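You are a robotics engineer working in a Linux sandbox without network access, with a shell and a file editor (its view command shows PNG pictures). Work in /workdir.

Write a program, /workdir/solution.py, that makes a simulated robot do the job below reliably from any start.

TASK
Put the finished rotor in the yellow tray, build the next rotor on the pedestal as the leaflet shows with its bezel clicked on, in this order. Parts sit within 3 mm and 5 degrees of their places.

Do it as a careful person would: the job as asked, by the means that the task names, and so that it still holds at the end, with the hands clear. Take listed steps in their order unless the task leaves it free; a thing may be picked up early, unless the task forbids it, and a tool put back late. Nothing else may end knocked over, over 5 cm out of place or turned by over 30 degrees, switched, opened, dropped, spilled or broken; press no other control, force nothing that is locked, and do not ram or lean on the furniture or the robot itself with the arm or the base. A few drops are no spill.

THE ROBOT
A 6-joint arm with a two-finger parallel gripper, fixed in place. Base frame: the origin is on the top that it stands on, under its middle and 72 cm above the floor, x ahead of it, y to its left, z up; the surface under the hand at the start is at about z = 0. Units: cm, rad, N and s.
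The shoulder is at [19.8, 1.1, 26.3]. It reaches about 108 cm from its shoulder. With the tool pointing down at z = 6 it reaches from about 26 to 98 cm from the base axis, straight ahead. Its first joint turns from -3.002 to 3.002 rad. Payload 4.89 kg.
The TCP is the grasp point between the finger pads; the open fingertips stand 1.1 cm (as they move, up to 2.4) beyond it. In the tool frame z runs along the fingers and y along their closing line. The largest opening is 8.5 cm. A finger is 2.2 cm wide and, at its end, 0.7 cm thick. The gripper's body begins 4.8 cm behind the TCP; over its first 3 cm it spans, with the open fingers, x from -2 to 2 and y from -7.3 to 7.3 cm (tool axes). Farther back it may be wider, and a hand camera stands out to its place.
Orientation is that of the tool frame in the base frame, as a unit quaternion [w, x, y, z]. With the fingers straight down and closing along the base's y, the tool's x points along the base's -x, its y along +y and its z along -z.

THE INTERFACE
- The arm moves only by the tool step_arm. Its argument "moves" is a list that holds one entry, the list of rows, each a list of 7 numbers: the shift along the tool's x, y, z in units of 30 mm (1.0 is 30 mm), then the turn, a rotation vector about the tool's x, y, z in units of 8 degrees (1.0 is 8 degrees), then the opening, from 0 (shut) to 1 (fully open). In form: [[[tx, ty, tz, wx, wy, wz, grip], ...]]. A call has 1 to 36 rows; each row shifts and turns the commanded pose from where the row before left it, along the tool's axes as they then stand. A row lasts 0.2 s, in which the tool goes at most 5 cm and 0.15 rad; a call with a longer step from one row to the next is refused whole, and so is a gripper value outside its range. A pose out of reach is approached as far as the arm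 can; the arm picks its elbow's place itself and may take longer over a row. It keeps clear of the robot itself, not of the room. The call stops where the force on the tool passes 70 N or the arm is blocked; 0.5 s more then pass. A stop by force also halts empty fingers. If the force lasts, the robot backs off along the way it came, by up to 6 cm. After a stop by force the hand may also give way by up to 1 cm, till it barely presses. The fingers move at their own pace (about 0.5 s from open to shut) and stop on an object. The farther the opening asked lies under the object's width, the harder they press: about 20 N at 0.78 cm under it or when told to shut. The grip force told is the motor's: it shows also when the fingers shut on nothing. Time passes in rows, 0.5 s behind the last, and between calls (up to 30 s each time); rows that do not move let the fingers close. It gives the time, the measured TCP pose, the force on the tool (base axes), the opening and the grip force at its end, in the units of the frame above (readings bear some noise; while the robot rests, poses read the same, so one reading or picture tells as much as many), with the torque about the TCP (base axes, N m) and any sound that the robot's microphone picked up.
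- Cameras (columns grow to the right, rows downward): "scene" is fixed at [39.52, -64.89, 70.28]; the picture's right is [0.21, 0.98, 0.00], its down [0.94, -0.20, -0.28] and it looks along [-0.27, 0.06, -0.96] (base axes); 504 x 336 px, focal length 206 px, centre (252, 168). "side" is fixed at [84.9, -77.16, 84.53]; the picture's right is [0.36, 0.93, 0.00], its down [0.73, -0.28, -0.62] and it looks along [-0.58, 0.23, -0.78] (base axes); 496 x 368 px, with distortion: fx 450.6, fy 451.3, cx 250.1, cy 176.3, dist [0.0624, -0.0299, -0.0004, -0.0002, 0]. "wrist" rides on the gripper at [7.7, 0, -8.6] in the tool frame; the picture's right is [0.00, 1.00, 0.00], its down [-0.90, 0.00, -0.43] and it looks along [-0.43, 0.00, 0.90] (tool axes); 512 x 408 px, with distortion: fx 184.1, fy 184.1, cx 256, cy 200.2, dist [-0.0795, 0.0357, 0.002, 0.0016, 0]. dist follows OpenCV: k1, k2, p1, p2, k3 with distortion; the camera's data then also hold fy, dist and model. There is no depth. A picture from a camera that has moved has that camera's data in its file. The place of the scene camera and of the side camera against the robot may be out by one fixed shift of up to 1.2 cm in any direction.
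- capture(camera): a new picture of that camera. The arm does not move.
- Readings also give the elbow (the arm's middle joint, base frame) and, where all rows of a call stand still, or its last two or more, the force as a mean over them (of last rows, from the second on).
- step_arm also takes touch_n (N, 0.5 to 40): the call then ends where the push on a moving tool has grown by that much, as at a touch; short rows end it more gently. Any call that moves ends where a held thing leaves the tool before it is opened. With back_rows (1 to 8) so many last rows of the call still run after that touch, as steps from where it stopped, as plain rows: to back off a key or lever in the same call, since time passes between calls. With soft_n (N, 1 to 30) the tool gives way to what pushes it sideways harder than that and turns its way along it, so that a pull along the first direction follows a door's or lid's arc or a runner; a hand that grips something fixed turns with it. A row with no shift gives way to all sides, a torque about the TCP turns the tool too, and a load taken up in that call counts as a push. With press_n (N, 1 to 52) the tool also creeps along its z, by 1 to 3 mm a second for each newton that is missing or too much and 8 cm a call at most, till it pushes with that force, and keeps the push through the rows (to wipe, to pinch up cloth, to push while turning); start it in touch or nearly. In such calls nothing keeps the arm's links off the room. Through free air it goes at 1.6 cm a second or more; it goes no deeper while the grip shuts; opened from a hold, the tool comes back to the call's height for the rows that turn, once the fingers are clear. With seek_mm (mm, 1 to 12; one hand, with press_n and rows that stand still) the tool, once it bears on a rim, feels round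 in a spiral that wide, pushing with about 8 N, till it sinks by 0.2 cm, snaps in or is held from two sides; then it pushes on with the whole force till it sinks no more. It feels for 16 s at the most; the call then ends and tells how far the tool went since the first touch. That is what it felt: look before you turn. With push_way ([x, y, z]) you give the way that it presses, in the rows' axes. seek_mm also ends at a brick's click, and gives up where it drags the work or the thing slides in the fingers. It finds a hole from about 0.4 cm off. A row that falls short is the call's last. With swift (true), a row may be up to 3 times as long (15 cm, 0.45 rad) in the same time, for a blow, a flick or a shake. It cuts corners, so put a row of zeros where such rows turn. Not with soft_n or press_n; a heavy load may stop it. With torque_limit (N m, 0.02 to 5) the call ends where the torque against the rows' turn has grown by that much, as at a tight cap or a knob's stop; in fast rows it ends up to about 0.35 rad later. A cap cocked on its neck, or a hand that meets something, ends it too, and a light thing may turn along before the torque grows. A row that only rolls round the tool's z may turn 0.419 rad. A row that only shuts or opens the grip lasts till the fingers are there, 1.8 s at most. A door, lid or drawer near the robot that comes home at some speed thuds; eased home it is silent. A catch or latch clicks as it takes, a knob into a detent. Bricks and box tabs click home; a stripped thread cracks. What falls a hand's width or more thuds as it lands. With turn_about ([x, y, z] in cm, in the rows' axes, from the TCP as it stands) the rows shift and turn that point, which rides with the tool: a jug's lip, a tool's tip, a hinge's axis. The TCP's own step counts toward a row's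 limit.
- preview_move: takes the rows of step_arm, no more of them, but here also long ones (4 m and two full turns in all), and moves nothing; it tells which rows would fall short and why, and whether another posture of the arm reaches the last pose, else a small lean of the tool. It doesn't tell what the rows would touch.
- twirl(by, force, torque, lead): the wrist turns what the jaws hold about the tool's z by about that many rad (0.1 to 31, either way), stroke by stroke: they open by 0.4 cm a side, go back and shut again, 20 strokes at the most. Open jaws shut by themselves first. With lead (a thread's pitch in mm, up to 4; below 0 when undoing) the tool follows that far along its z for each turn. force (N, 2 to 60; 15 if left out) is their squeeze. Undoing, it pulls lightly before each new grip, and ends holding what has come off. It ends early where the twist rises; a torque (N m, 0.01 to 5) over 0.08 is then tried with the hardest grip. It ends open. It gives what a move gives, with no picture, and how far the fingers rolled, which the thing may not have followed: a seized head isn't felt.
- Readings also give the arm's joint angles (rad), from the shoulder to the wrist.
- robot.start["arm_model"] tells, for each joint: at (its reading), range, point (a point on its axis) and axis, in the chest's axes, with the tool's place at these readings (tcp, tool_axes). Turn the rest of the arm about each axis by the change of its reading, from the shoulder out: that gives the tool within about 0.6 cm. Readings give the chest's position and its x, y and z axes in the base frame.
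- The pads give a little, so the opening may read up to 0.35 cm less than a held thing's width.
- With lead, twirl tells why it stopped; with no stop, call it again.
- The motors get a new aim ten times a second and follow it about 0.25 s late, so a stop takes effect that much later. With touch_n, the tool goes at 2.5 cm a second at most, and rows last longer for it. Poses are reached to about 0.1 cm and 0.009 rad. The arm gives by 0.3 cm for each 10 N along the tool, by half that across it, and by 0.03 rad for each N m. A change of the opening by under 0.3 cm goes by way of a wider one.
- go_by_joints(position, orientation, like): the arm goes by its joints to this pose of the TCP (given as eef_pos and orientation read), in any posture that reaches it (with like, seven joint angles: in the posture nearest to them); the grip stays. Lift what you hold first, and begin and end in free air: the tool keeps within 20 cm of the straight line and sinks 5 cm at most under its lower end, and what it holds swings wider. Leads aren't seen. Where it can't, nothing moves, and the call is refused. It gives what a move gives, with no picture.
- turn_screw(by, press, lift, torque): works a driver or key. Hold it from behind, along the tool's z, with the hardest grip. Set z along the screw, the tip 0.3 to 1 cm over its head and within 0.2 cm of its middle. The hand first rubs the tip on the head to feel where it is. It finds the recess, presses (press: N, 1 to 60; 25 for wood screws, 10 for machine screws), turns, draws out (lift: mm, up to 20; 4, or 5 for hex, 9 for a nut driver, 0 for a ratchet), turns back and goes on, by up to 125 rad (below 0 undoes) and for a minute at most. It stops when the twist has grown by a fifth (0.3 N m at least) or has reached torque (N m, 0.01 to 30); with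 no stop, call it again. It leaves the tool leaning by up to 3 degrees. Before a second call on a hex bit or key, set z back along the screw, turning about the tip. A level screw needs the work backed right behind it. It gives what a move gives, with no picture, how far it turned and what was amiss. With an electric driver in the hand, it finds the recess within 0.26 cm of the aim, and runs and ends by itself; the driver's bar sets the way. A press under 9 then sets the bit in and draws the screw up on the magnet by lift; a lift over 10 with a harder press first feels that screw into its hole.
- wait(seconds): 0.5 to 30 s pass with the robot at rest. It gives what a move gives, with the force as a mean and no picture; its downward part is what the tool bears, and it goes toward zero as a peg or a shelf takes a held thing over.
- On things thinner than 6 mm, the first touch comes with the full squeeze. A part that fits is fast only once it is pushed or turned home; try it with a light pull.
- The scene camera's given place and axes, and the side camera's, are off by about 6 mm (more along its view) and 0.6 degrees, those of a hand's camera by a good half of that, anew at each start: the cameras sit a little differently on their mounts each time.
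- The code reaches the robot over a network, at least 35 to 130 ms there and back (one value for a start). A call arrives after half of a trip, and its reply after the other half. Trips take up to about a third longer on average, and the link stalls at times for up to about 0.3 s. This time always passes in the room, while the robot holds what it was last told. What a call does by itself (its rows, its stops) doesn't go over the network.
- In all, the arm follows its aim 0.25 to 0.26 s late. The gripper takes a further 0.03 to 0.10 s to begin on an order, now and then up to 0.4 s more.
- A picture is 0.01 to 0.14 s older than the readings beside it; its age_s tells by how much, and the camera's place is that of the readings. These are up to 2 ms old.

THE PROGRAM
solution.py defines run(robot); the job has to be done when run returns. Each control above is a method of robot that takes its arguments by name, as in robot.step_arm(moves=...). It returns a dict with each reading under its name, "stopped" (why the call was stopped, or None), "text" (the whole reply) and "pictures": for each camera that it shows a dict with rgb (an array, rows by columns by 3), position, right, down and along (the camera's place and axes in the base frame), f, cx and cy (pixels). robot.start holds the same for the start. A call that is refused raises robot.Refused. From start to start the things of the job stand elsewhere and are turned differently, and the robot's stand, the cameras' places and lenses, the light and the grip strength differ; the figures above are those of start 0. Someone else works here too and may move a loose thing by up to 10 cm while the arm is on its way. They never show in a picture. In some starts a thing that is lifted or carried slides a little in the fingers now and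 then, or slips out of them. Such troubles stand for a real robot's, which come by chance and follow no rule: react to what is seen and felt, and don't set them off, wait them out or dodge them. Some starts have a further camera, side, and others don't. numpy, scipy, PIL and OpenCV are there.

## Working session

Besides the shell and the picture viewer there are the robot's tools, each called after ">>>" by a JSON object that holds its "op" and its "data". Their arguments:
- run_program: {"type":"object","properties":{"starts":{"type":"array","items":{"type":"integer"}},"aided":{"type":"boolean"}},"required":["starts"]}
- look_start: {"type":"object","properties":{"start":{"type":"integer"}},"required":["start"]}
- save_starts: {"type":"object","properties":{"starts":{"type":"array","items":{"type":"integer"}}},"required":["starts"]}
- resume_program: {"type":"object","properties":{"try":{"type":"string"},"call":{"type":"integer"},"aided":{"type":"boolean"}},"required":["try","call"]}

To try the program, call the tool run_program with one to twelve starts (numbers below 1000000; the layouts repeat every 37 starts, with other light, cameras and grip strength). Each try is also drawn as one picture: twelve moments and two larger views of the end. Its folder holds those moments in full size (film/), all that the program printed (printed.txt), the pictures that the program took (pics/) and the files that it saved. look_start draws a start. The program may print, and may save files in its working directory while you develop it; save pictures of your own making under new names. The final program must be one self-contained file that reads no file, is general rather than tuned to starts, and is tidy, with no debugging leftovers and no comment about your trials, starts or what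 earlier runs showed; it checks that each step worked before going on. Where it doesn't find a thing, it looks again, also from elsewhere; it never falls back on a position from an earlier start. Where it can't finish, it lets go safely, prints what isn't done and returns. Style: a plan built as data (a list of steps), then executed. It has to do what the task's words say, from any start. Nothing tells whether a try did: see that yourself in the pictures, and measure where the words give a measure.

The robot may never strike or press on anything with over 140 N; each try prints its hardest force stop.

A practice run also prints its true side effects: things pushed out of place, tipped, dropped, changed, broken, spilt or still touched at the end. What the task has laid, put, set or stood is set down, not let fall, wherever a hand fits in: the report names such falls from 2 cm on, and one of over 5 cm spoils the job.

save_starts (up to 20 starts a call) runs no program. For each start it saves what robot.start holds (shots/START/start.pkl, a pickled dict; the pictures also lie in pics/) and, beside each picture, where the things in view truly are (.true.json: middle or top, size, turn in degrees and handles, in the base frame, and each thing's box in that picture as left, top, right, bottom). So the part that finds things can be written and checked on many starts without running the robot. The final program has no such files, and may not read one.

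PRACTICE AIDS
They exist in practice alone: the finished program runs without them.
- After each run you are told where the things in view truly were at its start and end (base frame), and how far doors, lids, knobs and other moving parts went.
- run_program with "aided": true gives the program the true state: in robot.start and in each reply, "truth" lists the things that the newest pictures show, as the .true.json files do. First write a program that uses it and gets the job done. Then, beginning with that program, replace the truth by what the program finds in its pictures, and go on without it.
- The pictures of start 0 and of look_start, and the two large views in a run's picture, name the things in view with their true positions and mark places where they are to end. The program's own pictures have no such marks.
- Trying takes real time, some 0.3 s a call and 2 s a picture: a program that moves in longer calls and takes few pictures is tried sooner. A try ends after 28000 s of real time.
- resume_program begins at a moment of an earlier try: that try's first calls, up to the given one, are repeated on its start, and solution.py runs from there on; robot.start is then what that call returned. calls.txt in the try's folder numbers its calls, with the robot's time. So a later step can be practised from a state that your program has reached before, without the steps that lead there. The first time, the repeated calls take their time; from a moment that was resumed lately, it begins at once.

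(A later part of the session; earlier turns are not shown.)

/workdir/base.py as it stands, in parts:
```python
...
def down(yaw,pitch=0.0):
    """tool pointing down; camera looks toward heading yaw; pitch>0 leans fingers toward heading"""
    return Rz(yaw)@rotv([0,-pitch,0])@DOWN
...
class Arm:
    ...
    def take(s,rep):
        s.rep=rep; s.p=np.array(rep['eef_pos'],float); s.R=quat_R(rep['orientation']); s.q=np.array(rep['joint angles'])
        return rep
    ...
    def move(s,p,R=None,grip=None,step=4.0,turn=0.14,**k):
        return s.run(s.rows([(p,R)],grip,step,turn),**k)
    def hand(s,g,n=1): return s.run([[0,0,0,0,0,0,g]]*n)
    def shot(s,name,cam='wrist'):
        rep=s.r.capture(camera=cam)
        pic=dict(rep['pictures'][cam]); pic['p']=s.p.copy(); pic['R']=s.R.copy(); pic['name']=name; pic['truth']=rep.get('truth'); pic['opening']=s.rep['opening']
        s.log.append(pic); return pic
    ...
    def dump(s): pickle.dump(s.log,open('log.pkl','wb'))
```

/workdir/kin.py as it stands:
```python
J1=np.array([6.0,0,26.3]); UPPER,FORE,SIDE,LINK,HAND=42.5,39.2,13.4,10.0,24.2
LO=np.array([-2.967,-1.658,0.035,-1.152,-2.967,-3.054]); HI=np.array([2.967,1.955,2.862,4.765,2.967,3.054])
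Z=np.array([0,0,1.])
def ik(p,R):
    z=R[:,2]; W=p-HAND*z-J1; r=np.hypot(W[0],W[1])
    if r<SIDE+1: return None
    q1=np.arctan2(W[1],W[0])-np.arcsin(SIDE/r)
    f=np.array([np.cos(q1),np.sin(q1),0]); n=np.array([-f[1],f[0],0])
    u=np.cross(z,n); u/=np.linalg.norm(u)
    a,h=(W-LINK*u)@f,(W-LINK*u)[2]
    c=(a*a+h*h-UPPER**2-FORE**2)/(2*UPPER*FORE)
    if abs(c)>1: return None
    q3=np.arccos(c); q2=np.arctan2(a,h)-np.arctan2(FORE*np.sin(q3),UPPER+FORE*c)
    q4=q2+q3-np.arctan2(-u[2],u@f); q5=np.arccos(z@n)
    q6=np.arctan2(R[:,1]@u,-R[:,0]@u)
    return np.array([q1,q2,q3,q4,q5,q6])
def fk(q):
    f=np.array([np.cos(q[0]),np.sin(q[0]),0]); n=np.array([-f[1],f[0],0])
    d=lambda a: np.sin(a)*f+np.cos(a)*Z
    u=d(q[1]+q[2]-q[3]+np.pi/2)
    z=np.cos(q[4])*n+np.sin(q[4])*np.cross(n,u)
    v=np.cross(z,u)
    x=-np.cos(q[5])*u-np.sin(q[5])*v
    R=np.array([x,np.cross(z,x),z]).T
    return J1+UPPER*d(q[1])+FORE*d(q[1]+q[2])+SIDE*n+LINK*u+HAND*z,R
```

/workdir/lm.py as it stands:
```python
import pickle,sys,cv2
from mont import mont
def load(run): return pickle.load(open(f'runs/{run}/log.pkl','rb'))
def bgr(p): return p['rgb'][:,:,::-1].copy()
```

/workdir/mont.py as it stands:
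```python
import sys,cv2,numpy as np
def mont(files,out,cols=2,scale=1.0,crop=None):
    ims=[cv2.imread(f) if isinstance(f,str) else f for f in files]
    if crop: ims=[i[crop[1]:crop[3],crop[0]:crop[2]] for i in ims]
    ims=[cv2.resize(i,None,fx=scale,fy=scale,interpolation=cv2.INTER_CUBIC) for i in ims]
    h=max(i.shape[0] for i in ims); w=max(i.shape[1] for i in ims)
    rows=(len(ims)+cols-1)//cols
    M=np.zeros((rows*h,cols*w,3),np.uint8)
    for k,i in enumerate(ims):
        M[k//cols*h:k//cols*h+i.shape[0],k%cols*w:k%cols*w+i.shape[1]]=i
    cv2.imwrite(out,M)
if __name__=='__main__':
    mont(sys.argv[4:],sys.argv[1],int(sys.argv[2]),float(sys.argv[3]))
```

View /workdir/tmp/m.png

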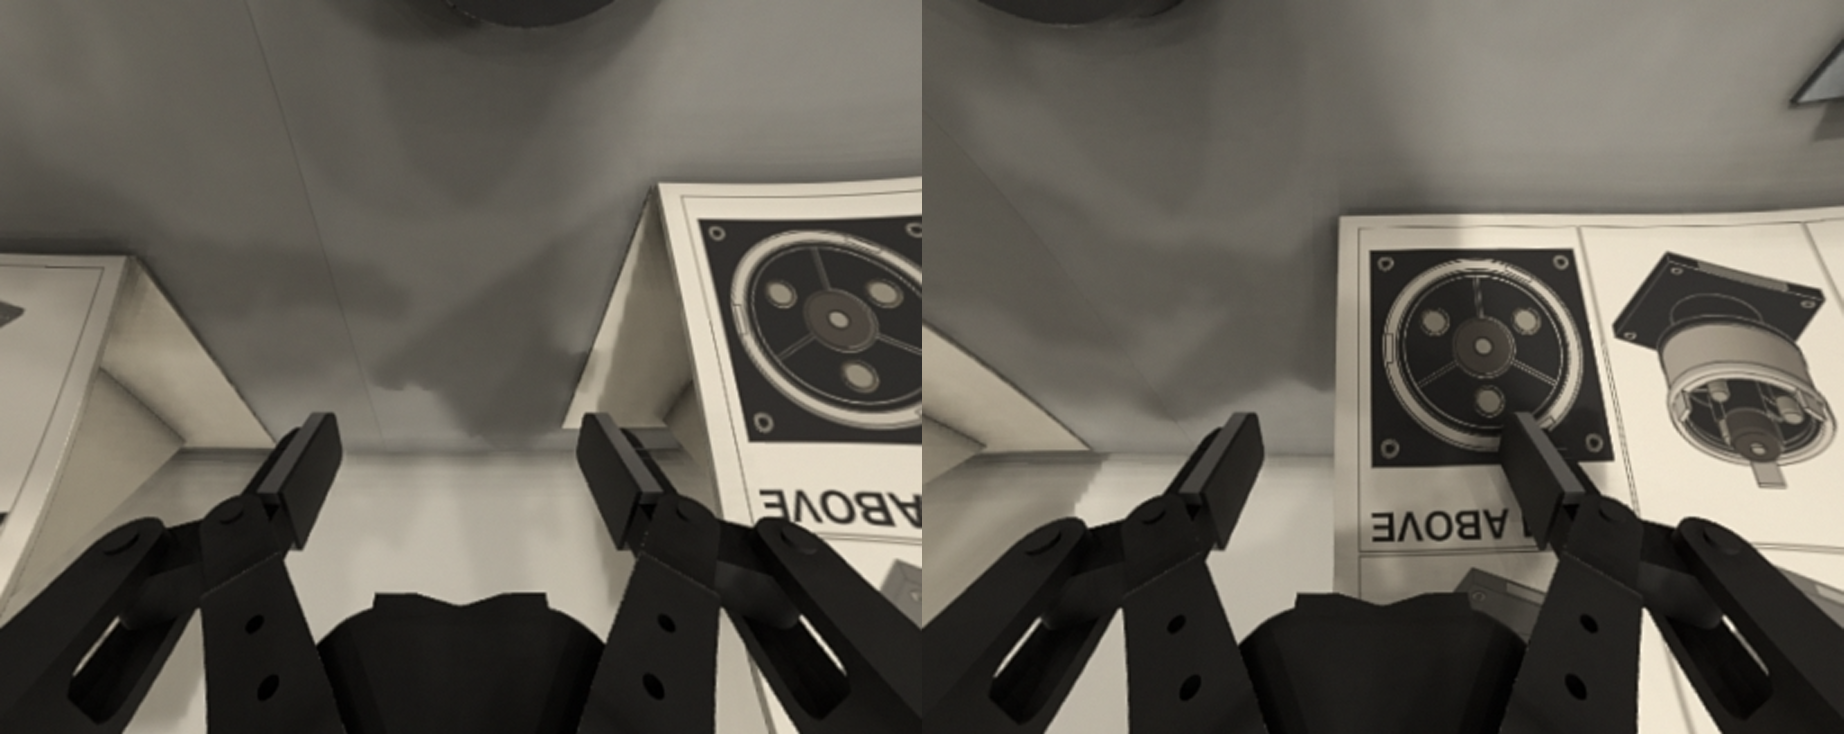

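View /workdir/tmp/m2.png

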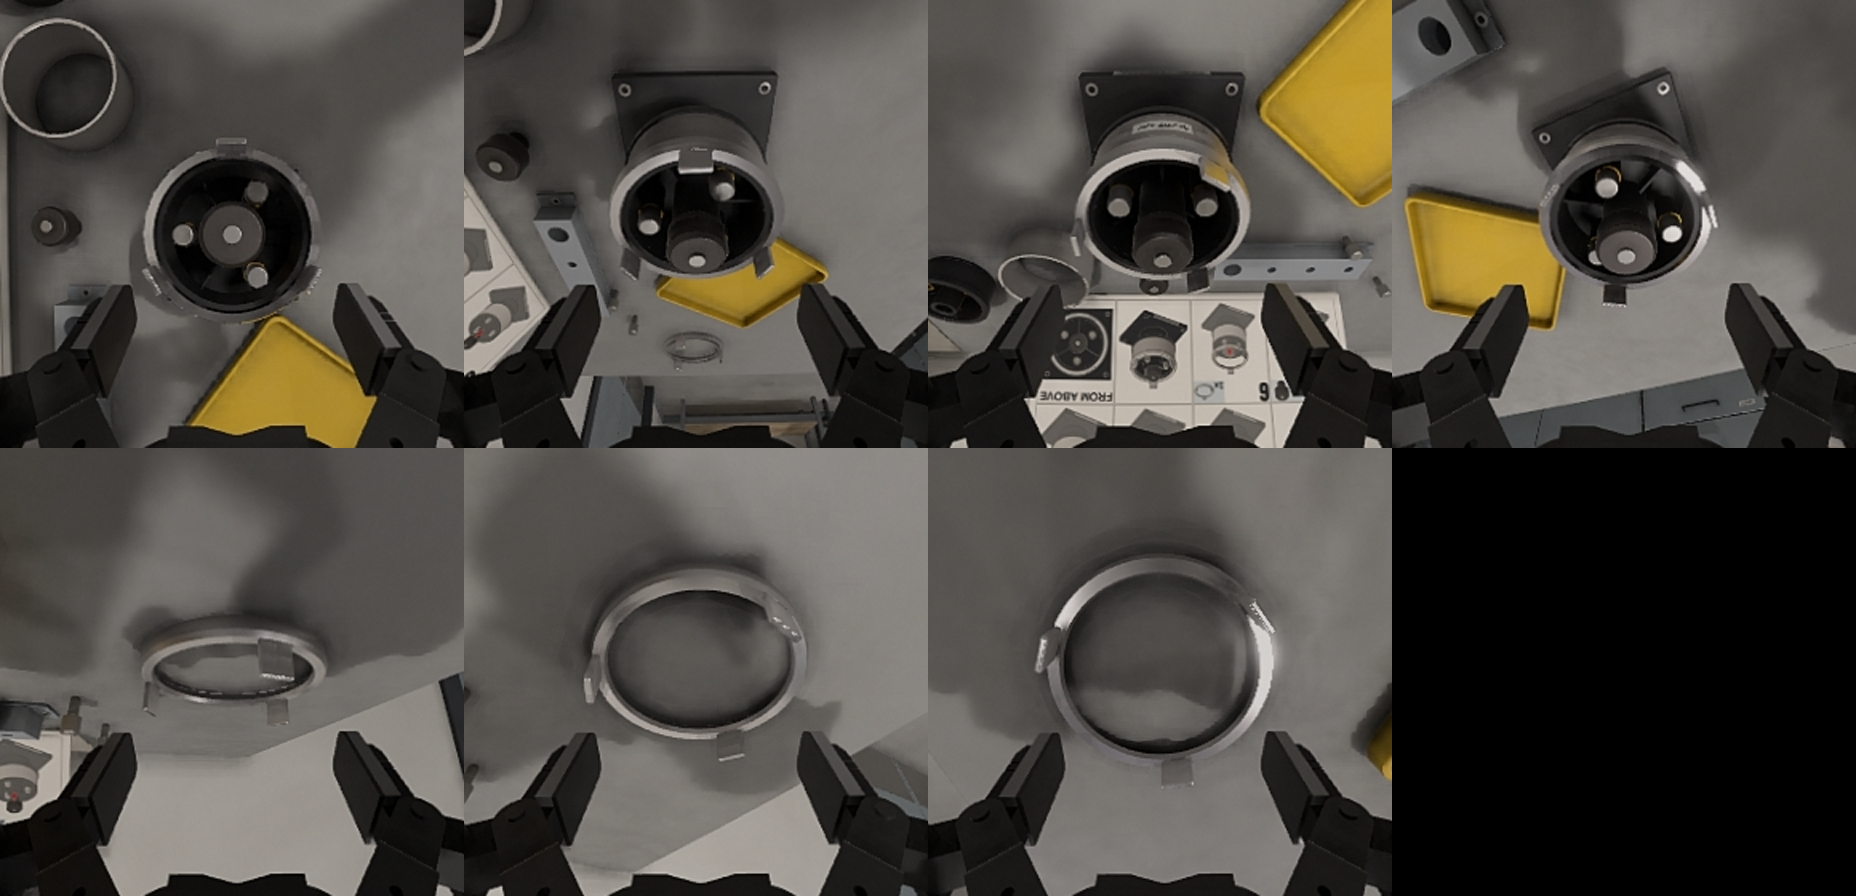

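```bash
cd /workdir; cat > ex9.py <<'E'
def TIP(w): return float(np.interp(w,[0,0.8,2.1,3.8,6.0,8.5],[2.37,2.41,2.41,2.27,1.87,1.08]))
def run(robot):
    a=Arm(robot)
    C=np.array([43.913,-26.774,0])
    def say(tag):
        r=a.rep; extra=[l for l in r['text'].split('\n') if not l.startswith(('clock','eef','orient','ft_','wrist_t','opening','gripper_f','joint','elbow','chest','mean','stopped in row'))]
        print(tag,a.p.round(2),'F',r.get('mean force',r['ft_force']),'T',r['wrist_torque'],'o',r['opening'],r['gripper_force'],extra, [k for k in r if k not in robot.start])
    def tru(n='bezel'):
        r=robot.capture(camera='wrist')
        print([(t['name'],t['centre'],t['yaw'],t['tilt'],t['foot_top_z']) for t in r['truth'] if 'centre' in t and n in t['name']])
        return r['truth']
    def go(p,R=None,**k): a.move(p,R,**k)
    def fine(p,R):
        go(p,R)
        for i in range(6):
            e=p-a.p
            if np.hypot(*e[:2])<0.05: break
            a.move(a.p+0.6*e)
    def up(z=22): go([a.p[0],a.p[1],z],None)
    go([78,-28,22],down(0),grip=0.25)
    T=tru(); b=[t for t in T if 'bezel' in t['name']][0]; print(b)
    B=np.array([*b['centre'][:2],0]); ang=np.radians(b['yaw']+240)
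    R=down(ang-np.pi/2); y=R[:,1]
    p=B+4.85*y+[0,0,1.3+2.4]
    fine(p+[0,0,3],R); a.shot('pre'); fine(p,R); say('at'); a.shot('pre'); a.hand(0); say('grip'); go(a.p+[0,0,2],step=0.5); up(); a.take(robot.wait(seconds=1)); say('held'); a.shot('held'); tru()
    R=down(np.radians(60)-np.pi/2); y=R[:,1]
    p=C+4.85*y+[0,0,9.65+1.3+2.4]
    go([p[0],p[1],22],R); fine(p+[0,0,3],R); fine(p+[0,0,1.3],R); a.shot('over'); print('goal',p); tru()
    a.move(p-[0,0,0.4],None,step=0.15,touch_n=3); say('touch'); tru()
    for f in (5,10,15,20,30,40):
        a.run([[0,0,0,0,0,0,0]]*10,press_n=f); say(f'press {f}'); a.shot('in'); tru()
    a.move(a.p+[0,0,0.01]); say('ease')
    a.hand(0.2); say('open'); go(a.p+[0,0,3],step=1); up(); tru(''); a.shot('end')
    a.dump()
E
cat base.py kin.py ex9.py > solution.py
```

```text
(no output)
```

>>> {"op": "resume_program", "data": {"try": "runs/015_start12", "call": 208, "aided": true}}

```text
start 12: the program ran to its end; ended at 288 s after 56 calls; force stops 1, the hardest at 70 N; side effects: none; picture: runs/016_start12/film.png
truly, at the start (base frame, cm): finished rotor middle [44.0, -26.8, 9.5], turned -180.0 degrees; yellow tray top [62.0, -21.4, 0.4], turned 54.0 degrees; aluminium sleeve middle [30.8, -41.3, 2.1], turned 91.0 degrees; moulded carrier middle [17.0, -45.6, 2.4], turned 44.0 degrees; drive stud middle [72.0, -36.4, 1.5], turned -89.0 degrees; drive stud middle [65.4, -38.1, 1.5], turned 77.0 degrees; drive stud middle [73.1, -45.7, 1.5], turned -25.0 degrees; steel hub middle [43.2, -42.2, 2.2], turned 175.0 degrees; tabbed bezel middle [82.6, -27.7, 1.4], turned -156.0 degrees; yellow tray middle [62.0, -21.4, 1.0], turned 54.0 degrees
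truly, at the end (base frame, cm): finished rotor middle [62.1, -21.4, 4.3], turned 180.0 degrees; yellow tray top [62.0, -21.4, 0.4], turned 54.0 degrees; aluminium sleeve middle [44.0, -26.8, 7.7], turned 92.0 degrees; moulded carrier middle [44.0, -26.9, 8.7], turned 64.0 degrees; drive stud middle [44.2, -29.8, 9.1], turned -147.0 degrees; drive stud middle [46.4, -25.3, 9.1], turned 144.0 degrees; drive stud middle [73.1, -45.7, 1.5], turned -25.0 degrees; steel hub middle [44.0, -26.9, 11.3], turned -95.0 degrees; tabbed bezel middle [44.0, -26.9, 11.0], turned 179.0 degrees; yellow tray middle [62.0, -21.4, 1.0], turned 54.0 degrees; leaflet middle [48.0, -58.2, 13.3], turned 180.0 degrees
1.6], 180.0, 0, [10.2, 13.0])]
press 5 [ 46.39 -22.59  13.45] F [1.86, 1.42, 2.04] T [-0.01, -0.08, 0.02] o 0.37 30.5 [] ['mean force', "joints allow a turn about the tool's z of"]
[('tabbed bezel', [43.8, -26.9, 11.1], -180.0, 0, [9.7, 12.4])]
press 10 [ 46.43 -22.57  13.33] F [2.01, 4.77, 8.03] T [0.06, -0.12, 0.06] o 0.37 30.7 ['heard: snap'] ['mean force', "joints allow a turn about the tool's z of", 'heard']
[('tabbed bezel', [43.9, -26.9, 11.0], -180.0, 0, [9.6, 12.3])]
press 15 [ 46.44 -22.58  13.33] F [0.58, 6.17, 13.41] T [0.11, -0.09, 0.04] o 0.37 30.8 [] ['mean force', "joints allow a turn about the tool's z of"]
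[('tabbed bezel', [43.9, -26.9, 11.0], -180.0, 0, [9.6, 12.3])]
press 20 [ 46.45 -22.59  13.33] F [-0.08, 7.06, 18.82] T [0.12, -0.02, 0.03] o 0.37 30.8 [] ['mean force', "joints allow a turn about the tool's z of"]
[('tabbed bezel', [43.9, -26.9, 11.0], 180.0, 0, [9.6, 12.3])]
press 30 [ 46.5  -22.62  13.32] F [-1.05, 8.2, 27.5] T [0.19, 0.02, -0.1] o 0.37 31.2 [] ['mean force', "joints allow a turn about the tool's z of"]
[('tabbed bezel', [43.9, -26.9, 11.0], 179.0, 0, [9.6, 12.3])]
press 40 [ 46.51 -22.64  13.02] F [-0.84, 8.28, 36.34] T [0.18, 0.09, -0.1] o 0.37 30.7 [] ['mean force', "joints allow a turn about the tool's z of"]
[('tabbed bezel', [43.9, -26.9, 11.0], 179.0, 0, [9.6, 12.3])]
stopped stopped in row 1: the force on the tool passed its limit at 70 N (the readings are from after the stop); the commanded pose is now the measured one
ease [ 46.59 -22.63  13.  ] F [-0.5, 0.1, 0.7] T [-0.02, 0.01, -0.01] o 0.37 30.8 ['stops so far: 1, the hardest at 70 N'] ["joints allow a turn about the tool's z of", 'stops so far', 'stopped in row 1']
open [ 46.59 -22.63  12.99] F [-0.12, -0.17, 0.23] T [0.01, -0.02, 0.0] o 1.69 0.1 ['stops so far: 1, the hardest at 70 N'] ['mean force', "joints allow a turn about the tool's z of", 'stops so far']
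[('finished rotor', [62.1, -21.4, 4.3], 180.0, 0, [0.4, 8.2]), ('aluminium sleeve', [44.0, -26.8, 7.7], 92.0, 0, [5.6, 9.8]), ('moulded carrier', [44.0, -26.9, 8.7], 64.0, 0, [6.3, 11.1]), ('drive stud', [44.2, -29.8, 9.1], -147.0, 0, [7.6, 10.6]), ('drive stud', [46.4, -25.3, 9.1], 144.0, 0, [7.6, 10.6]), ('drive stud', [73.1, -45.7, 1.5], -25.0, 0, [0.0, 3.0]), ('steel hub', [44.0, -26.9, 11.3], -95.0, 0, [9.1, 13.4]), ('tabbed bezel', [44.0, -26.9, 11.0], 179.0, 0, [9.6, 12.3]), ('yellow tray', [62.0, -21.4, 1.0], 54.0, 0, [0.0, 2.0]), ('leaflet', [48.0, -58.2, 13.3], 180.0, 0, [0.0, 26.5])]
```

```bash
cd /workdir; cat runs/016_start12/printed.txt | cut -c1-400 | head -20; tail -50 runs/016_start12/calls.txt | tr '\n' ';'; python -c "
from lm import *
L=load('016_start12')
mont([bgr(L[i]) for i in (0,1,2,3,5,10)],'tmp/m.png',3,1.8,crop=(80,50,430,330))
"
```

```text
[('tabbed bezel', [82.6, -27.7, 1.4], -156.0, 0, [0.0, 2.7])]
{'name': 'tabbed bezel', 'centre': [82.6, -27.7, 1.4], 'size': [10.7, 10.7, 2.7], 'yaw': -156.0, 'tilt': 0, 'foot_top_z': [0.0, 2.7]}
at [ 83.16 -22.91   3.74] F [0.6, -1.0, 0.3] T [0.0, -0.02, 0.0] o 2.07 0.1 [] ["joints allow a turn about the tool's z of"]
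grip [ 83.15 -22.91   3.73] F [-0.15, 0.04, 0.32] T [0.01, 0.06, 0.02] o 0.37 30.6 [] ['mean force', "joints allow a turn about the tool's z of"]
held [ 83.01 -22.6   21.96] F [-0.11, -0.24, -1.22] T [0.07, -0.03, 0.01] o 0.37 30.7 [] ['mean force']
[('tabbed bezel', [82.4, -27.5, 19.5], -156.0, 1, [18.1, 21.0])]
goal [ 46.338      -22.57377679  13.35      ]
[('tabbed bezel', [43.8, -26.9, 12.2], 180.0, 0, [10.8, 13.6])]
stopped stopped in row 8: the force on the tool changed by as much as was asked; the commanded pose now lies on the row's line, as far along as the tool got
touch [ 46.36 -22.62  14.01] F [-0.5, 0.5, -1.6] T [0.04, -0.02, 0.02] o 0.37 30.6 [] ["joints allow a turn about the tool's z of", 'stopped in row 8']
[('tabbed bezel', [43.8, -26.9, 11.6], 180.0, 0, [10.2, 13.0])]
press 5 [ 46.39 -22.59  13.45] F [1.86, 1.42, 2.04] T [-0.01, -0.08, 0.02] o 0.37 30.5 [] ['mean force', "joints allow a turn about the tool's z of"]
[('tabbed bezel', [43.8, -26.9, 11.1], -180.0, 0, [9.7, 12.4])]
press 10 [ 46.43 -22.57  13.33] F [2.01, 4.77, 8.03] T [0.06, -0.12, 0.06] o 0.37 30.7 ['heard: snap'] ['mean force', "joints allow a turn about the tool's z of", 'heard']
[('tabbed bezel', [43.9, -26.9, 11.0], -180.0, 0, [9.6, 12.3])]
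press 15 [ 46.44 -22.58  13.33] F [0.58, 6.17, 13.41] T [0.11, -0.09, 0.04] o 0.37 30.8 [] ['mean force', "joints allow a turn about the tool's z of"]
[('tabbed bezel', [43.9, -26.9, 11.0], -180.0, 0, [9.6, 12.3])]
press 20 [ 46.45 -22.59  13.33] F [-0.08, 7.06, 18.82] T [0.12, -0.02, 0.03] o 0.37 30.8 [] ['mean force', "joints allow a turn about the tool's z of"]
[('tabbed bezel', [43.9, -26.9, 11.0], 180.0, 0, [9.6, 12.3])]
press 30 [ 46.5  -22.62  13.32] F [-1.05, 8.2, 27.5] T [0.19, 0.02, -0.1] o 0.37 31.2 [] ['mean force', "joints allow a turn about the tool's z of"]
215 245.4 s step_arm;216 246.2 s step_arm;217 247.0 s step_arm;218 247.8 s step_arm;219 248.6 s step_arm;220 248.7 s capture;221 249.7 s step_arm;222 251.3 s step_arm;223 252.9 s step_arm;224 254.5 s wait;225 254.6 s capture;226 254.7 s capture;227 257.3 s step_arm;228 258.3 s step_arm;229 259.1 s step_arm;230 259.9 s step_arm;231 260.7 s step_arm;232 261.5 s step_arm;233 262.3 s step_arm;234 263.1 s step_arm;235 263.9 s step_arm;236 264.7 s step_arm;237 264.8 s capture;238 264.9 s capture;239 267.0 s step_arm;240 267.1 s capture;241 269.7 s step_arm;242 269.8 s capture;243 269.9 s capture;244 272.5 s step_arm;245 272.6 s capture;246 272.7 s capture;247 275.3 s step_arm;248 275.4 s capture;249 275.5 s capture;250 278.1 s step_arm;251 278.2 s capture;252 278.3 s capture;253 280.9 s step_arm;254 281.0 s capture;255 281.1 s capture;256 283.7 s step_arm;257 283.8 s capture;258 283.9 s capture;259 284.8 s step_arm;260 285.8 s step_arm;261 287.0 s step_arm;262 288.0 s step_arm;263 288.1 s capture;264 288.2 s capture;
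```

View /workdir/tmp/m.png

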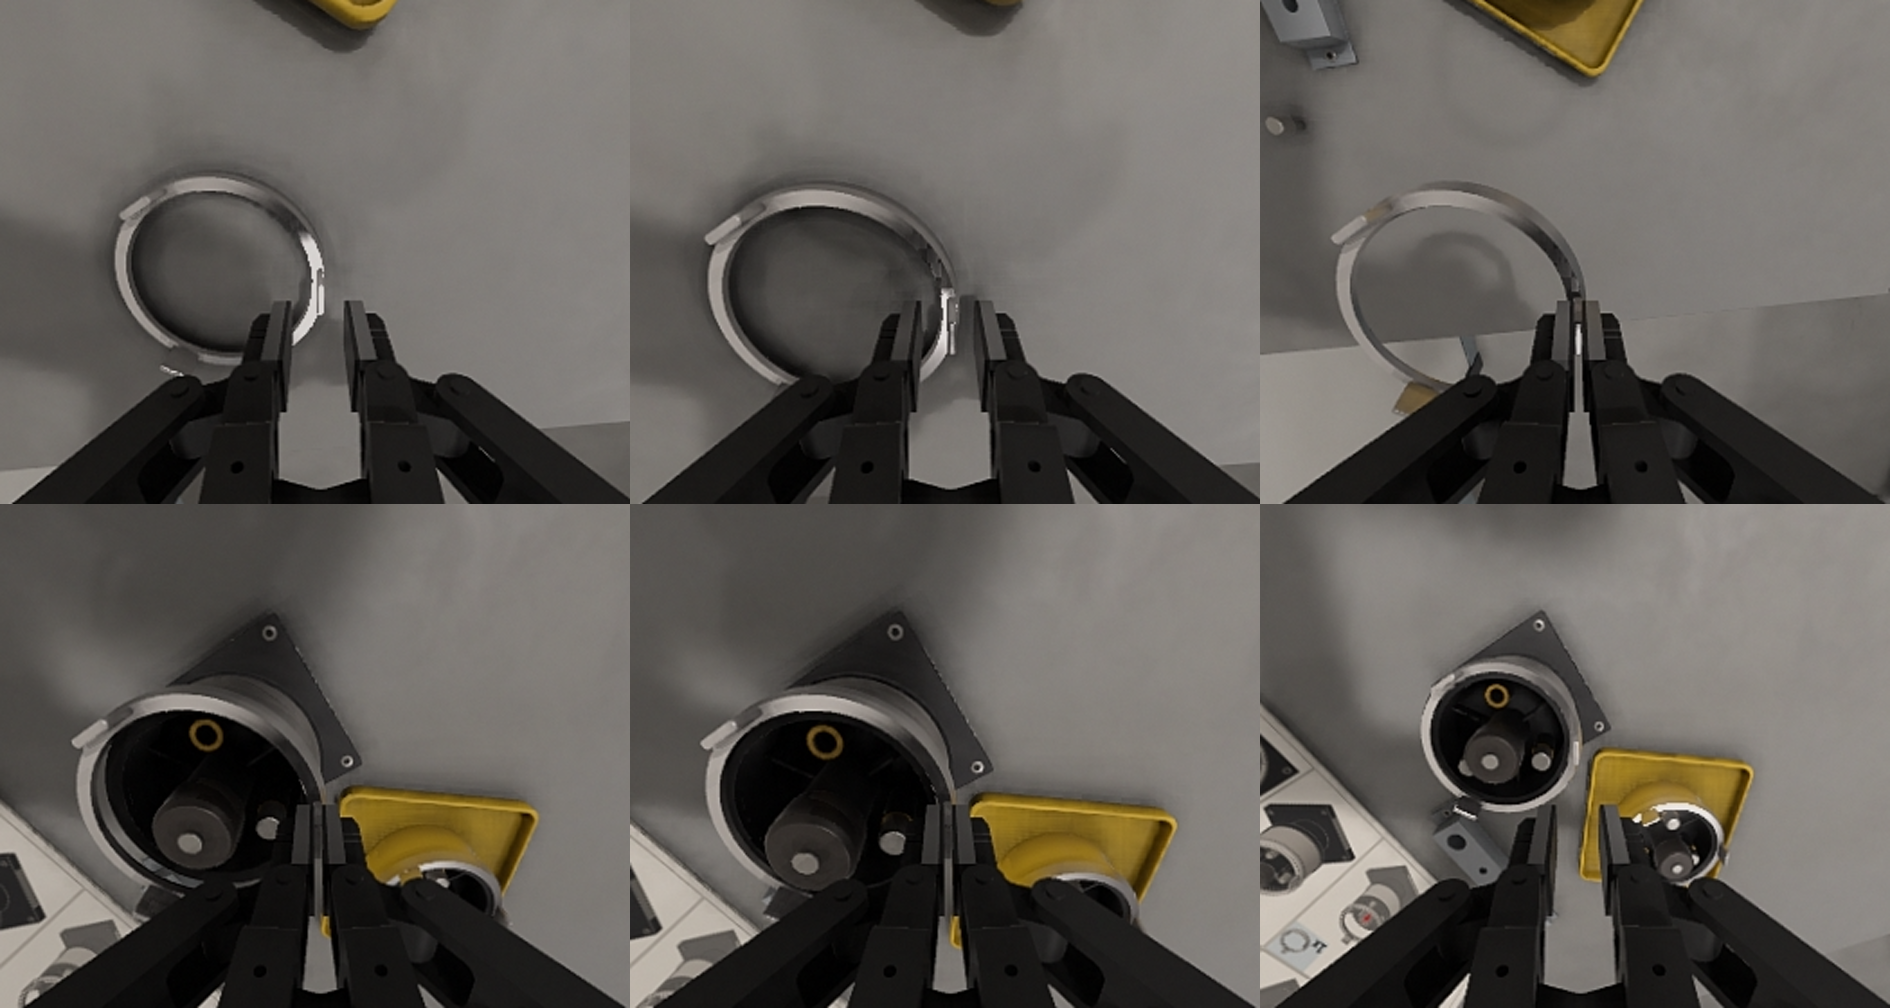

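```bash
cd /workdir; grep -n capture runs/015_start12/calls.txt | awk '{print $1}' | tr '\n' ' '; cat > ex10.py <<'E'
def run(robot):
    a=Arm(robot); a.grip=0
    p0=a.p.copy(); R0=a.R.copy(); print(p0, a.rep['opening'])
    def say(tag):
        r=a.rep; extra=[l for l in r['text'].split('\n') if not l.startswith(('clock','eef','orient','ft_','wrist_t','opening','gripper_f','joint','elbow','chest','mean','stopped in row'))]
        print(tag,(a.p-p0).round(2),'F',r.get('mean force',r['ft_force']),'o',r['opening'],round(r['clock']),extra)
    def fine(p,R):
        a.move(p,R)
        for i in range(6):
            e=p-a.p
            if np.linalg.norm(e)<0.06: break
            a.move(a.p+0.6*e)
    for off,mode in TESTS:
        fine(p0+np.r_[off,0],R0); print('--',off,mode,(a.p-p0).round(2))
        a.move(a.p-[0,0,DEPTH],None,step=0.15,touch_n=4); say('touch')
        if mode=='soft': a.run([[0,0,0,0,0,0,0]]*20,press_n=6,soft_n=1.5)
        if mode=='seek': a.run([[0,0,0,0,0,0,0]]*4,press_n=8,seek_mm=5)
        say(mode)
        a.move(np.r_[a.p[:2],p0[2]+0.5],None,step=0.5)
    r=robot.capture(camera='wrist')
    print([(t['name'],t['centre'],t['yaw'],t['tilt']) for t in r['truth'] if 'centre' in t and t['centre'][2]>6],a.p)
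TESTS=[(o,m) for m in ('soft','seek') for o in ((0,0),(0.15,0),(0,-0.15),(-0.3,0),(0,0.3))]
DEPTH=1.4
E
cat base.py kin.py ex10.py > solution.py
```

```text
5:5 9:9 13:13 17:17 34:34 38:38 42:42 47:47 51:51 55:55 64:64 69:69 78:78 81:81 86:86 95:95 100:100 108:108 111:111 116:116 125:125 130:130 137:137 140:140 145:145 155:155 160:160 170:170 173:173 178:178 189:189 194:194 200:200 203:203 208:208 
```

>>> {"op": "resume_program", "data": {"try": "runs/015_start12", "call": 78, "aided": true}}

```text
start 12: the program ran to its end; ended at 206 s after 53 calls; force stops 0; side effects: rp sleeve is still touched; picture: runs/017_start12/film.png
truly, at the start (base frame, cm): finished rotor middle [44.0, -26.8, 9.5], turned -180.0 degrees; yellow tray top [62.0, -21.4, 0.4], turned 54.0 degrees; aluminium sleeve middle [30.8, -41.3, 2.1], turned 91.0 degrees; moulded carrier middle [17.0, -45.6, 2.4], turned 44.0 degrees; drive stud middle [72.0, -36.4, 1.5], turned -89.0 degrees; drive stud middle [65.4, -38.1, 1.5], turned 77.0 degrees; drive stud middle [73.1, -45.7, 1.5], turned -25.0 degrees; steel hub middle [43.2, -42.2, 2.2], turned 175.0 degrees; tabbed bezel middle [82.6, -27.7, 1.4], turned -156.0 degrees; yellow tray middle [62.0, -21.4, 1.0], turned 54.0 degrees
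truly, at the end (base frame, cm): finished rotor middle [62.1, -21.4, 4.3], turned 180.0 degrees; yellow tray top [62.0, -21.4, 0.4], turned 54.0 degrees; aluminium sleeve middle [44.0, -26.4, 8.9], turned 94.0 degrees; moulded carrier middle [17.0, -45.6, 2.4], turned 44.0 degrees; drive stud middle [72.0, -36.4, 1.5], turned -89.0 degrees; drive stud middle [65.4, -38.1, 1.5], turned 77.0 degrees; drive stud middle [73.1, -45.7, 1.5], turned -25.0 degrees; steel hub middle [43.2, -42.2, 2.2], turned 175.0 degrees; tabbed bezel middle [82.6, -27.7, 1.4], turned -156.0 degrees; yellow tray middle [62.0, -21.4, 1.0], turned 54.0 degrees; leaflet middle [48.0, -58.2, 13.3], turned 180.0 degrees
 [0.49, -1.23, 3.96] o 0.38 139 []
-- (0, 0) seek [ 0.04  0.04 -0.04]
stopped stopped in row 8: the force on the tool changed by as much as was asked; the commanded pose now lies on the row's line, as far along as the tool got
touch [ 0.08 -0.02 -0.85] F [-0.7, 0.4, 0.4] o 0.38 148 []
stopped stopped in row 4: it sank and bears again, or is held from two sides; the commanded pose is now the measured one
seek [ 0.04 -0.13 -0.85] F [0.45, -0.15, 6.71] o 0.38 153 ['the tool went since the first touch: [-0.06, -0.08, 0.01]']
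-- (0.15, 0) seek [ 0.11  0.   -0.01]
stopped stopped in row 9: the force on the tool changed by as much as was asked; the commanded pose now lies on the row's line, as far along as the tool got
touch [ 0.07 -0.1  -0.83] F [0.7, -0.2, 0.9] o 0.38 158 []
stopped stopped in row 4: it sank and bears again, or is held from two sides; the commanded pose is now the measured one
seek [ 0.13  0.01 -0.84] F [-0.44, 1.22, 6.73] o 0.38 162 ['the tool went since the first touch: [0.07, 0.14, 0.0]']
-- (0, -0.15) seek [ 0.02 -0.15  0.02]
stopped stopped in row 6: the force on the tool changed by as much as was asked; the commanded pose now lies on the row's line, as far along as the tool got
touch [ 0.06 -0.15 -0.59] F [0.2, 1.2, -0.7] o 0.38 166 []
stopped stopped in row 4: it sank and bears again, or is held from two sides; the commanded pose is now the measured one
seek [ 0.09 -0.09 -0.84] F [-0.36, 1.81, 6.33] o 0.38 173 ['the tool went since the first touch: [0.01, 0.05, 0.01]']
-- (-0.3, 0) seek [-0.3   0.   -0.03]
stopped stopped in row 4: the force on the tool changed by as much as was asked; the commanded pose now lies on the row's line, as far along as the tool got
touch [-0.3   0.01 -0.3 ] F [-0.6, 0.4, 0.9] o 0.38 177 []
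stopped stopped in row 4: it sank and bears again, or is held from two sides; the commanded pose is now the measured one
seek [ 0.    0.18 -0.88] F [1.35, 0.57, 5.92] o 0.38 183 ['the tool went since the first touch: [0.34, 0.15, -0.54]']
-- (0, 0.3) seek [-0.01  0.28  0.04]
stopped stopped in row 9: the force on the tool changed by as much as was asked; the commanded pose now lies on the row's line, as far along as the tool got
touch [ 0.04  0.15 -0.81] F [-0.5, -1.0, -0.2] o 0.38 188 []
seek [-0.14  0.11 -0.93] F [0.1, -0.94, 6.08] o 0.38 205 ['the tool went since the first touch: [-0.19, -0.06, -0.05]']
[('aluminium sleeve', [44.0, -26.4, 8.9], 94.0, 0), ('leaflet', [48.0, -58.2, 13.3], 180.0, 0)] [ 46.52 -22.32  11.29]
```

```bash
cd /workdir; cat runs/017_start12/printed.txt | grep -v '^stopped' | cut -c1-420; sed -i 's/^DEPTH=.*/DEPTH=4.3/' solution.py
```

```text
[ 46.61 -22.77  11.07] 0.38
-- (0, 0) soft [ 0.    0.01 -0.01]
touch [-0.02  0.03 -0.85] F [0.0, -0.5, 0.2] o 0.38 96 []
soft [ 0.   -0.01 -0.85] F [-0.03, 0.41, 4.92] o 0.38 101 []
-- (0.15, 0) soft [ 0.14 -0.01 -0.04]
touch [ 0.15 -0.02 -0.84] F [-0.5, 0.7, 0.2] o 0.38 105 []
soft [ 0.12 -0.03 -0.84] F [0.89, -0.23, 4.7] o 0.38 110 []
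-- (0, -0.15) soft [-0.01 -0.13 -0.04]
touch [ 0.01 -0.1  -0.85] F [0.5, 0.0, -0.1] o 0.38 114 []
soft [ 0.   -0.1  -0.85] F [-0.29, 1.12, 4.81] o 0.38 118 []
-- (-0.3, 0) soft [-0.3   0.   -0.03]
touch [-0.29 -0.02 -0.25] F [-0.2, -0.3, -0.4] o 0.38 123 []
soft [-0.32 -0.01 -0.27] F [-0.82, 0.97, 4.87] o 0.38 128 []
-- (0, 0.3) soft [ 0.05  0.29 -0.03]
touch [ 0.02  0.21 -0.57] F [0.4, -1.4, 1.1] o 0.38 134 []
soft [ 0.11  0.12 -0.85] F [0.49, -1.23, 3.96] o 0.38 139 []
-- (0, 0) seek [ 0.04  0.04 -0.04]
touch [ 0.08 -0.02 -0.85] F [-0.7, 0.4, 0.4] o 0.38 148 []
seek [ 0.04 -0.13 -0.85] F [0.45, -0.15, 6.71] o 0.38 153 ['the tool went since the first touch: [-0.06, -0.08, 0.01]']
-- (0.15, 0) seek [ 0.11  0.   -0.01]
touch [ 0.07 -0.1  -0.83] F [0.7, -0.2, 0.9] o 0.38 158 []
seek [ 0.13  0.01 -0.84] F [-0.44, 1.22, 6.73] o 0.38 162 ['the tool went since the first touch: [0.07, 0.14, 0.0]']
-- (0, -0.15) seek [ 0.02 -0.15  0.02]
touch [ 0.06 -0.15 -0.59] F [0.2, 1.2, -0.7] o 0.38 166 []
seek [ 0.09 -0.09 -0.84] F [-0.36, 1.81, 6.33] o 0.38 173 ['the tool went since the first touch: [0.01, 0.05, 0.01]']
-- (-0.3, 0) seek [-0.3   0.   -0.03]
touch [-0.3   0.01 -0.3 ] F [-0.6, 0.4, 0.9] o 0.38 177 []
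seek [ 0.    0.18 -0.88] F [1.35, 0.57, 5.92] o 0.38 183 ['the tool went since the first touch: [0.34, 0.15, -0.54]']
-- (0, 0.3) seek [-0.01  0.28  0.04]
touch [ 0.04  0.15 -0.81] F [-0.5, -1.0, -0.2] o 0.38 188 []
seek [-0.14  0.11 -0.93] F [0.1, -0.94, 6.08] o 0.38 205 ['the tool went since the first touch: [-0.19, -0.06, -0.05]']
[('aluminium sleeve', [44.0, -26.4, 8.9], 94.0, 0), ('leaflet', [48.0, -58.2, 13.3], 180.0, 0)] [ 46.52 -22.32  11.29]
```

>>> {"op": "resume_program", "data": {"try": "runs/015_start12", "call": 108, "aided": true}}

```text
start 12: the program ran to its end; ended at 277 s after 65 calls; force stops 0; side effects: rp carrier is still touched; picture: runs/018_start12/film.png
truly, at the start (base frame, cm): finished rotor middle [44.0, -26.8, 9.5], turned -180.0 degrees; yellow tray top [62.0, -21.4, 0.4], turned 54.0 degrees; aluminium sleeve middle [30.8, -41.3, 2.1], turned 91.0 degrees; moulded carrier middle [17.0, -45.6, 2.4], turned 44.0 degrees; drive stud middle [72.0, -36.4, 1.5], turned -89.0 degrees; drive stud middle [65.4, -38.1, 1.5], turned 77.0 degrees; drive stud middle [73.1, -45.7, 1.5], turned -25.0 degrees; steel hub middle [43.2, -42.2, 2.2], turned 175.0 degrees; tabbed bezel middle [82.6, -27.7, 1.4], turned -156.0 degrees; yellow tray middle [62.0, -21.4, 1.0], turned 54.0 degrees
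truly, at the end (base frame, cm): finished rotor middle [62.1, -21.4, 4.3], turned 180.0 degrees; yellow tray top [62.0, -21.4, 0.4], turned 54.0 degrees; aluminium sleeve middle [44.0, -26.8, 7.7], turned 93.0 degrees; moulded carrier middle [43.9, -27.0, 13.3], turned 64.0 degrees; drive stud middle [72.0, -36.4, 1.5], turned -89.0 degrees; drive stud middle [65.4, -38.1, 1.5], turned 77.0 degrees; drive stud middle [73.1, -45.7, 1.5], turned -25.0 degrees; steel hub middle [43.2, -42.2, 2.2], turned 175.0 degrees; tabbed bezel middle [82.6, -27.7, 1.4], turned -156.0 degrees; yellow tray middle [62.0, -21.4, 1.0], turned 54.0 degrees; leaflet middle [48.0, -58.2, 13.3], turned 180.0 degrees
pose now lies on the row's line, as far along as the tool got
touch [ 0.03  0.02 -0.62] F [0.4, 0.7, -1.7] o 2.98 196 []
stopped stopped in row 4: it sank and bears again, or is held from two sides; the commanded pose is now the measured one
seek [ 0.64 -0.32 -1.56] F [2.4, -1.75, 6.17] o 2.98 207 ['the tool went since the first touch: [0.58, -0.3, -0.85]']
-- (0.15, 0) seek [ 0.18 -0.03 -0.03]
stopped stopped in row 8: the force on the tool changed by as much as was asked; the commanded pose now lies on the row's line, as far along as the tool got
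touch [ 0.18 -0.05 -0.78] F [0.5, 0.0, -2.5] o 2.98 214 []
stopped stopped in row 4: it sank and bears again, or is held from two sides; the commanded pose is now the measured one
seek [ 0.89 -0.56 -1.44] F [2.2, -1.95, 6.34] o 2.98 227 ['the tool went since the first touch: [0.66, -0.5, -0.52]']
-- (0, -0.15) seek [-0.03 -0.18 -0.03]
stopped stopped in row 7: the force on the tool changed by as much as was asked; the commanded pose now lies on the row's line, as far along as the tool got
touch [ 0.04 -0.14 -0.7 ] F [1.1, 1.1, 0.8] o 2.98 234 []
stopped stopped in row 4: it sank and bears again, or is held from two sides; the commanded pose is now the measured one
seek [ 0.3  -0.07 -0.93] F [2.11, -0.29, 6.35] o 2.98 241 ['the tool went since the first touch: [0.2, 0.07, -0.17]']
-- (-0.3, 0) seek [-0.32  0.    0.02]
stopped stopped in row 7: the force on the tool changed by as much as was asked; the commanded pose now lies on the row's line, as far along as the tool got
touch [-0.23  0.03 -0.65] F [1.1, 1.4, 0.8] o 2.98 246 []
stopped stopped in row 4: it sank and bears again, or is held from two sides; the commanded pose is now the measured one
seek [ 0.49 -0.51 -1.12] F [1.17, -2.05, 6.43] o 2.98 260 ['the tool went since the first touch: [0.68, -0.55, -0.45]']
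-- (0, 0.3) seek [0.01 0.34 0.03]
stopped stopped in row 7: the force on the tool changed by as much as was asked; the commanded pose now lies on the row's line, as far along as the tool got
touch [-0.1   0.29 -0.65] F [0.6, 0.0, -0.6] o 2.98 264 []
stopped stopped in row 4: it sank and bears again, or is held from two sides; the commanded pose is now the measured one
seek [ 0.47 -0.5  -1.16] F [0.5, -3.02, 6.21] o 2.98 275 ['the tool went since the first touch: [0.56, -0.78, -0.5]']
[('aluminium sleeve', [44.0, -26.8, 7.7], 93.0, 0), ('moulded carrier', [43.9, -27.0, 13.3], 64.0, 27), ('leaflet', [48.0, -58.2, 13.3], 180.0, 0)] [ 44.42 -27.32  16.41]
```

```bash
cd /workdir; cat runs/018_start12/printed.txt | grep -v '^stopped' | cut -c1-420; sed -i 's/^DEPTH=.*/DEPTH=2.4/' solution.py
```

```text
[ 43.91 -26.76  15.94] 2.98
-- (0, 0) soft [-0.01  0.    0.  ]
touch [-0.02  0.03 -0.96] F [0.9, -0.3, -1.4] o 2.98 128 []
soft [ 0.03 -0.03 -3.83] F [0.45, -0.26, 0.59] o 2.98 133 []
-- (0.15, 0) soft [ 0.15 -0.04 -0.01]
touch [ 0.19 -0.01 -3.82] F [-0.3, 0.3, 0.0] o 2.98 142 []
soft [ 0.18  0.01 -3.83] F [-0.35, 0.41, 4.37] o 2.98 147 []
-- (0, -0.15) soft [-0.01 -0.18 -0.02]
touch [ 0.09 -0.16 -3.85] F [0.3, 0.8, -0.1] o 2.98 161 []
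soft [ 0.12 -0.16 -3.86] F [0.06, 0.94, 4.61] o 2.98 166 []
-- (-0.3, 0) soft [-0.28  0.03  0.  ]
touch [-0.16 -0.08 -0.43] F [0.6, 0.1, 0.6] o 2.98 173 []
soft [ 0.23 -0.09 -1.25] F [1.92, -0.46, 2.53] o 2.98 178 []
-- (0, 0.3) soft [-0.03  0.3   0.  ]
touch [-0.04  0.25 -0.46] F [0.3, -0.1, -0.8] o 2.98 186 []
soft [-0.02  0.12 -0.57] F [-0.56, -1.22, 4.23] o 2.98 190 []
-- (0, 0) seek [ 0.05 -0.02  0.01]
touch [ 0.03  0.02 -0.62] F [0.4, 0.7, -1.7] o 2.98 196 []
seek [ 0.64 -0.32 -1.56] F [2.4, -1.75, 6.17] o 2.98 207 ['the tool went since the first touch: [0.58, -0.3, -0.85]']
-- (0.15, 0) seek [ 0.18 -0.03 -0.03]
touch [ 0.18 -0.05 -0.78] F [0.5, 0.0, -2.5] o 2.98 214 []
seek [ 0.89 -0.56 -1.44] F [2.2, -1.95, 6.34] o 2.98 227 ['the tool went since the first touch: [0.66, -0.5, -0.52]']
-- (0, -0.15) seek [-0.03 -0.18 -0.03]
touch [ 0.04 -0.14 -0.7 ] F [1.1, 1.1, 0.8] o 2.98 234 []
seek [ 0.3  -0.07 -0.93] F [2.11, -0.29, 6.35] o 2.98 241 ['the tool went since the first touch: [0.2, 0.07, -0.17]']
-- (-0.3, 0) seek [-0.32  0.    0.02]
touch [-0.23  0.03 -0.65] F [1.1, 1.4, 0.8] o 2.98 246 []
seek [ 0.49 -0.51 -1.12] F [1.17, -2.05, 6.43] o 2.98 260 ['the tool went since the first touch: [0.68, -0.55, -0.45]']
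-- (0, 0.3) seek [0.01 0.34 0.03]
touch [-0.1   0.29 -0.65] F [0.6, 0.0, -0.6] o 2.98 264 []
seek [ 0.47 -0.5  -1.16] F [0.5, -3.02, 6.21] o 2.98 275 ['the tool went since the first touch: [0.56, -0.78, -0.5]']
[('aluminium sleeve', [44.0, -26.8, 7.7], 93.0, 0), ('moulded carrier', [43.9, -27.0, 13.3], 64.0, 27), ('leaflet', [48.0, -58.2, 13.3], 180.0, 0)] [ 44.42 -27.32  16.41]
```

>>> {"op": "resume_program", "data": {"try": "runs/015_start12", "call": 137, "aided": true}}

```text
start 12: the program ran to its end; ended at 276 s after 61 calls; force stops 0; side effects: rp stud0 is still touched; picture: runs/019_start12/film.png
truly, at the start (base frame, cm): finished rotor middle [44.0, -26.8, 9.5], turned -180.0 degrees; yellow tray top [62.0, -21.4, 0.4], turned 54.0 degrees; aluminium sleeve middle [30.8, -41.3, 2.1], turned 91.0 degrees; moulded carrier middle [17.0, -45.6, 2.4], turned 44.0 degrees; drive stud middle [72.0, -36.4, 1.5], turned -89.0 degrees; drive stud middle [65.4, -38.1, 1.5], turned 77.0 degrees; drive stud middle [73.1, -45.7, 1.5], turned -25.0 degrees; steel hub middle [43.2, -42.2, 2.2], turned 175.0 degrees; tabbed bezel middle [82.6, -27.7, 1.4], turned -156.0 degrees; yellow tray middle [62.0, -21.4, 1.0], turned 54.0 degrees
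truly, at the end (base frame, cm): finished rotor middle [62.1, -21.4, 4.3], turned 180.0 degrees; yellow tray top [62.0, -21.4, 0.4], turned 54.0 degrees; aluminium sleeve middle [44.0, -26.7, 7.7], turned 86.0 degrees; moulded carrier middle [44.0, -26.7, 8.7], turned 54.0 degrees; drive stud middle [43.7, -29.5, 11.6], turned -149.0 degrees; drive stud middle [65.4, -38.1, 1.5], turned 77.0 degrees; drive stud middle [73.1, -45.7, 1.5], turned -25.0 degrees; steel hub middle [43.2, -42.2, 2.2], turned 175.0 degrees; tabbed bezel middle [82.6, -27.7, 1.4], turned -156.0 degrees; yellow tray middle [62.0, -21.4, 1.0], turned 54.0 degrees; leaflet middle [48.0, -58.2, 13.3], turned 180.0 degrees; filter bowl middle [2.0, -37.8, 4.7], turned 180.0 degrees; baffle nut middle [2.0, -24.8, 0.8], turned 180.0 degrees
got
touch [-0.03  0.01 -1.91] F [-0.6, 0.3, -0.4] o 1.38 220 []
stopped stopped in row 4: it sank and bears again, or is held from two sides; the commanded pose is now the measured one
seek [-0.18 -0.23 -1.92] F [-0.04, -0.17, 7.65] o 1.38 226 ['the tool went since the first touch: [-0.16, -0.23, 0.0]']
-- (0.15, 0) seek [ 0.11 -0.01  0.  ]
stopped stopped in row 4: the force on the tool changed by as much as was asked; the commanded pose now lies on the row's line, as far along as the tool got
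touch [ 0.13  0.13 -0.33] F [-0.3, 0.1, 0.1] o 1.38 230 []
stopped stopped in row 4: it sank and bears again, or is held from two sides; the commanded pose is now the measured one
seek [-0.16  0.08 -1.95] F [-0.57, 0.46, 5.28] o 1.38 235 ['the tool went since the first touch: [-0.29, -0.03, -1.6]']
-- (0, -0.15) seek [ 0.02 -0.1  -0.01]
stopped stopped in row 4: the force on the tool changed by as much as was asked; the commanded pose now lies on the row's line, as far along as the tool got
touch [ 0.05 -0.12 -0.33] F [-0.2, -0.6, 0.2] o 1.38 242 []
stopped stopped in row 4: it sank and bears again, or is held from two sides; the commanded pose is now the measured one
seek [-0.22  0.07 -1.94] F [-0.38, 0.38, 5.29] o 1.38 247 ['the tool went since the first touch: [-0.25, 0.19, -1.6]']
-- (-0.3, 0) seek [-0.31 -0.02  0.  ]
stopped stopped in row 15: the force on the tool changed by as much as was asked; the commanded pose now lies on the row's line, as far along as the tool got
touch [-0.28 -0.06 -1.94] F [0.5, -0.5, 1.0] o 1.38 256 []
stopped stopped in row 4: it sank and bears again, or is held from two sides; the commanded pose is now the measured one
seek [-0.28  0.16 -1.93] F [0.09, 0.55, 7.51] o 1.38 263 ['the tool went since the first touch: [-0.01, 0.23, 0.0]']
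-- (0, 0.3) seek [-0.02  0.27  0.02]
stopped stopped in row 4: the force on the tool changed by as much as was asked; the commanded pose now lies on the row's line, as far along as the tool got
touch [-0.04  0.3  -0.36] F [-0.3, -0.5, 1.0] o 1.38 269 []
stopped stopped in row 4: it sank and bears again, or is held from two sides; the commanded pose is now the measured one
seek [-0.22  0.12 -1.95] F [-0.51, 0.31, 5.24] o 1.38 274 ['the tool went since the first touch: [-0.2, -0.17, -1.6]']
[('aluminium sleeve', [44.0, -26.7, 7.7], 86.0, 0), ('moulded carrier', [44.0, -26.7, 8.7], 54.0, 0), ('drive stud', [43.7, -29.5, 11.6], -149.0, 0), ('leaflet', [48.0, -58.2, 13.3], 180.0, 0)] [ 43.69 -29.29  14.57]
```

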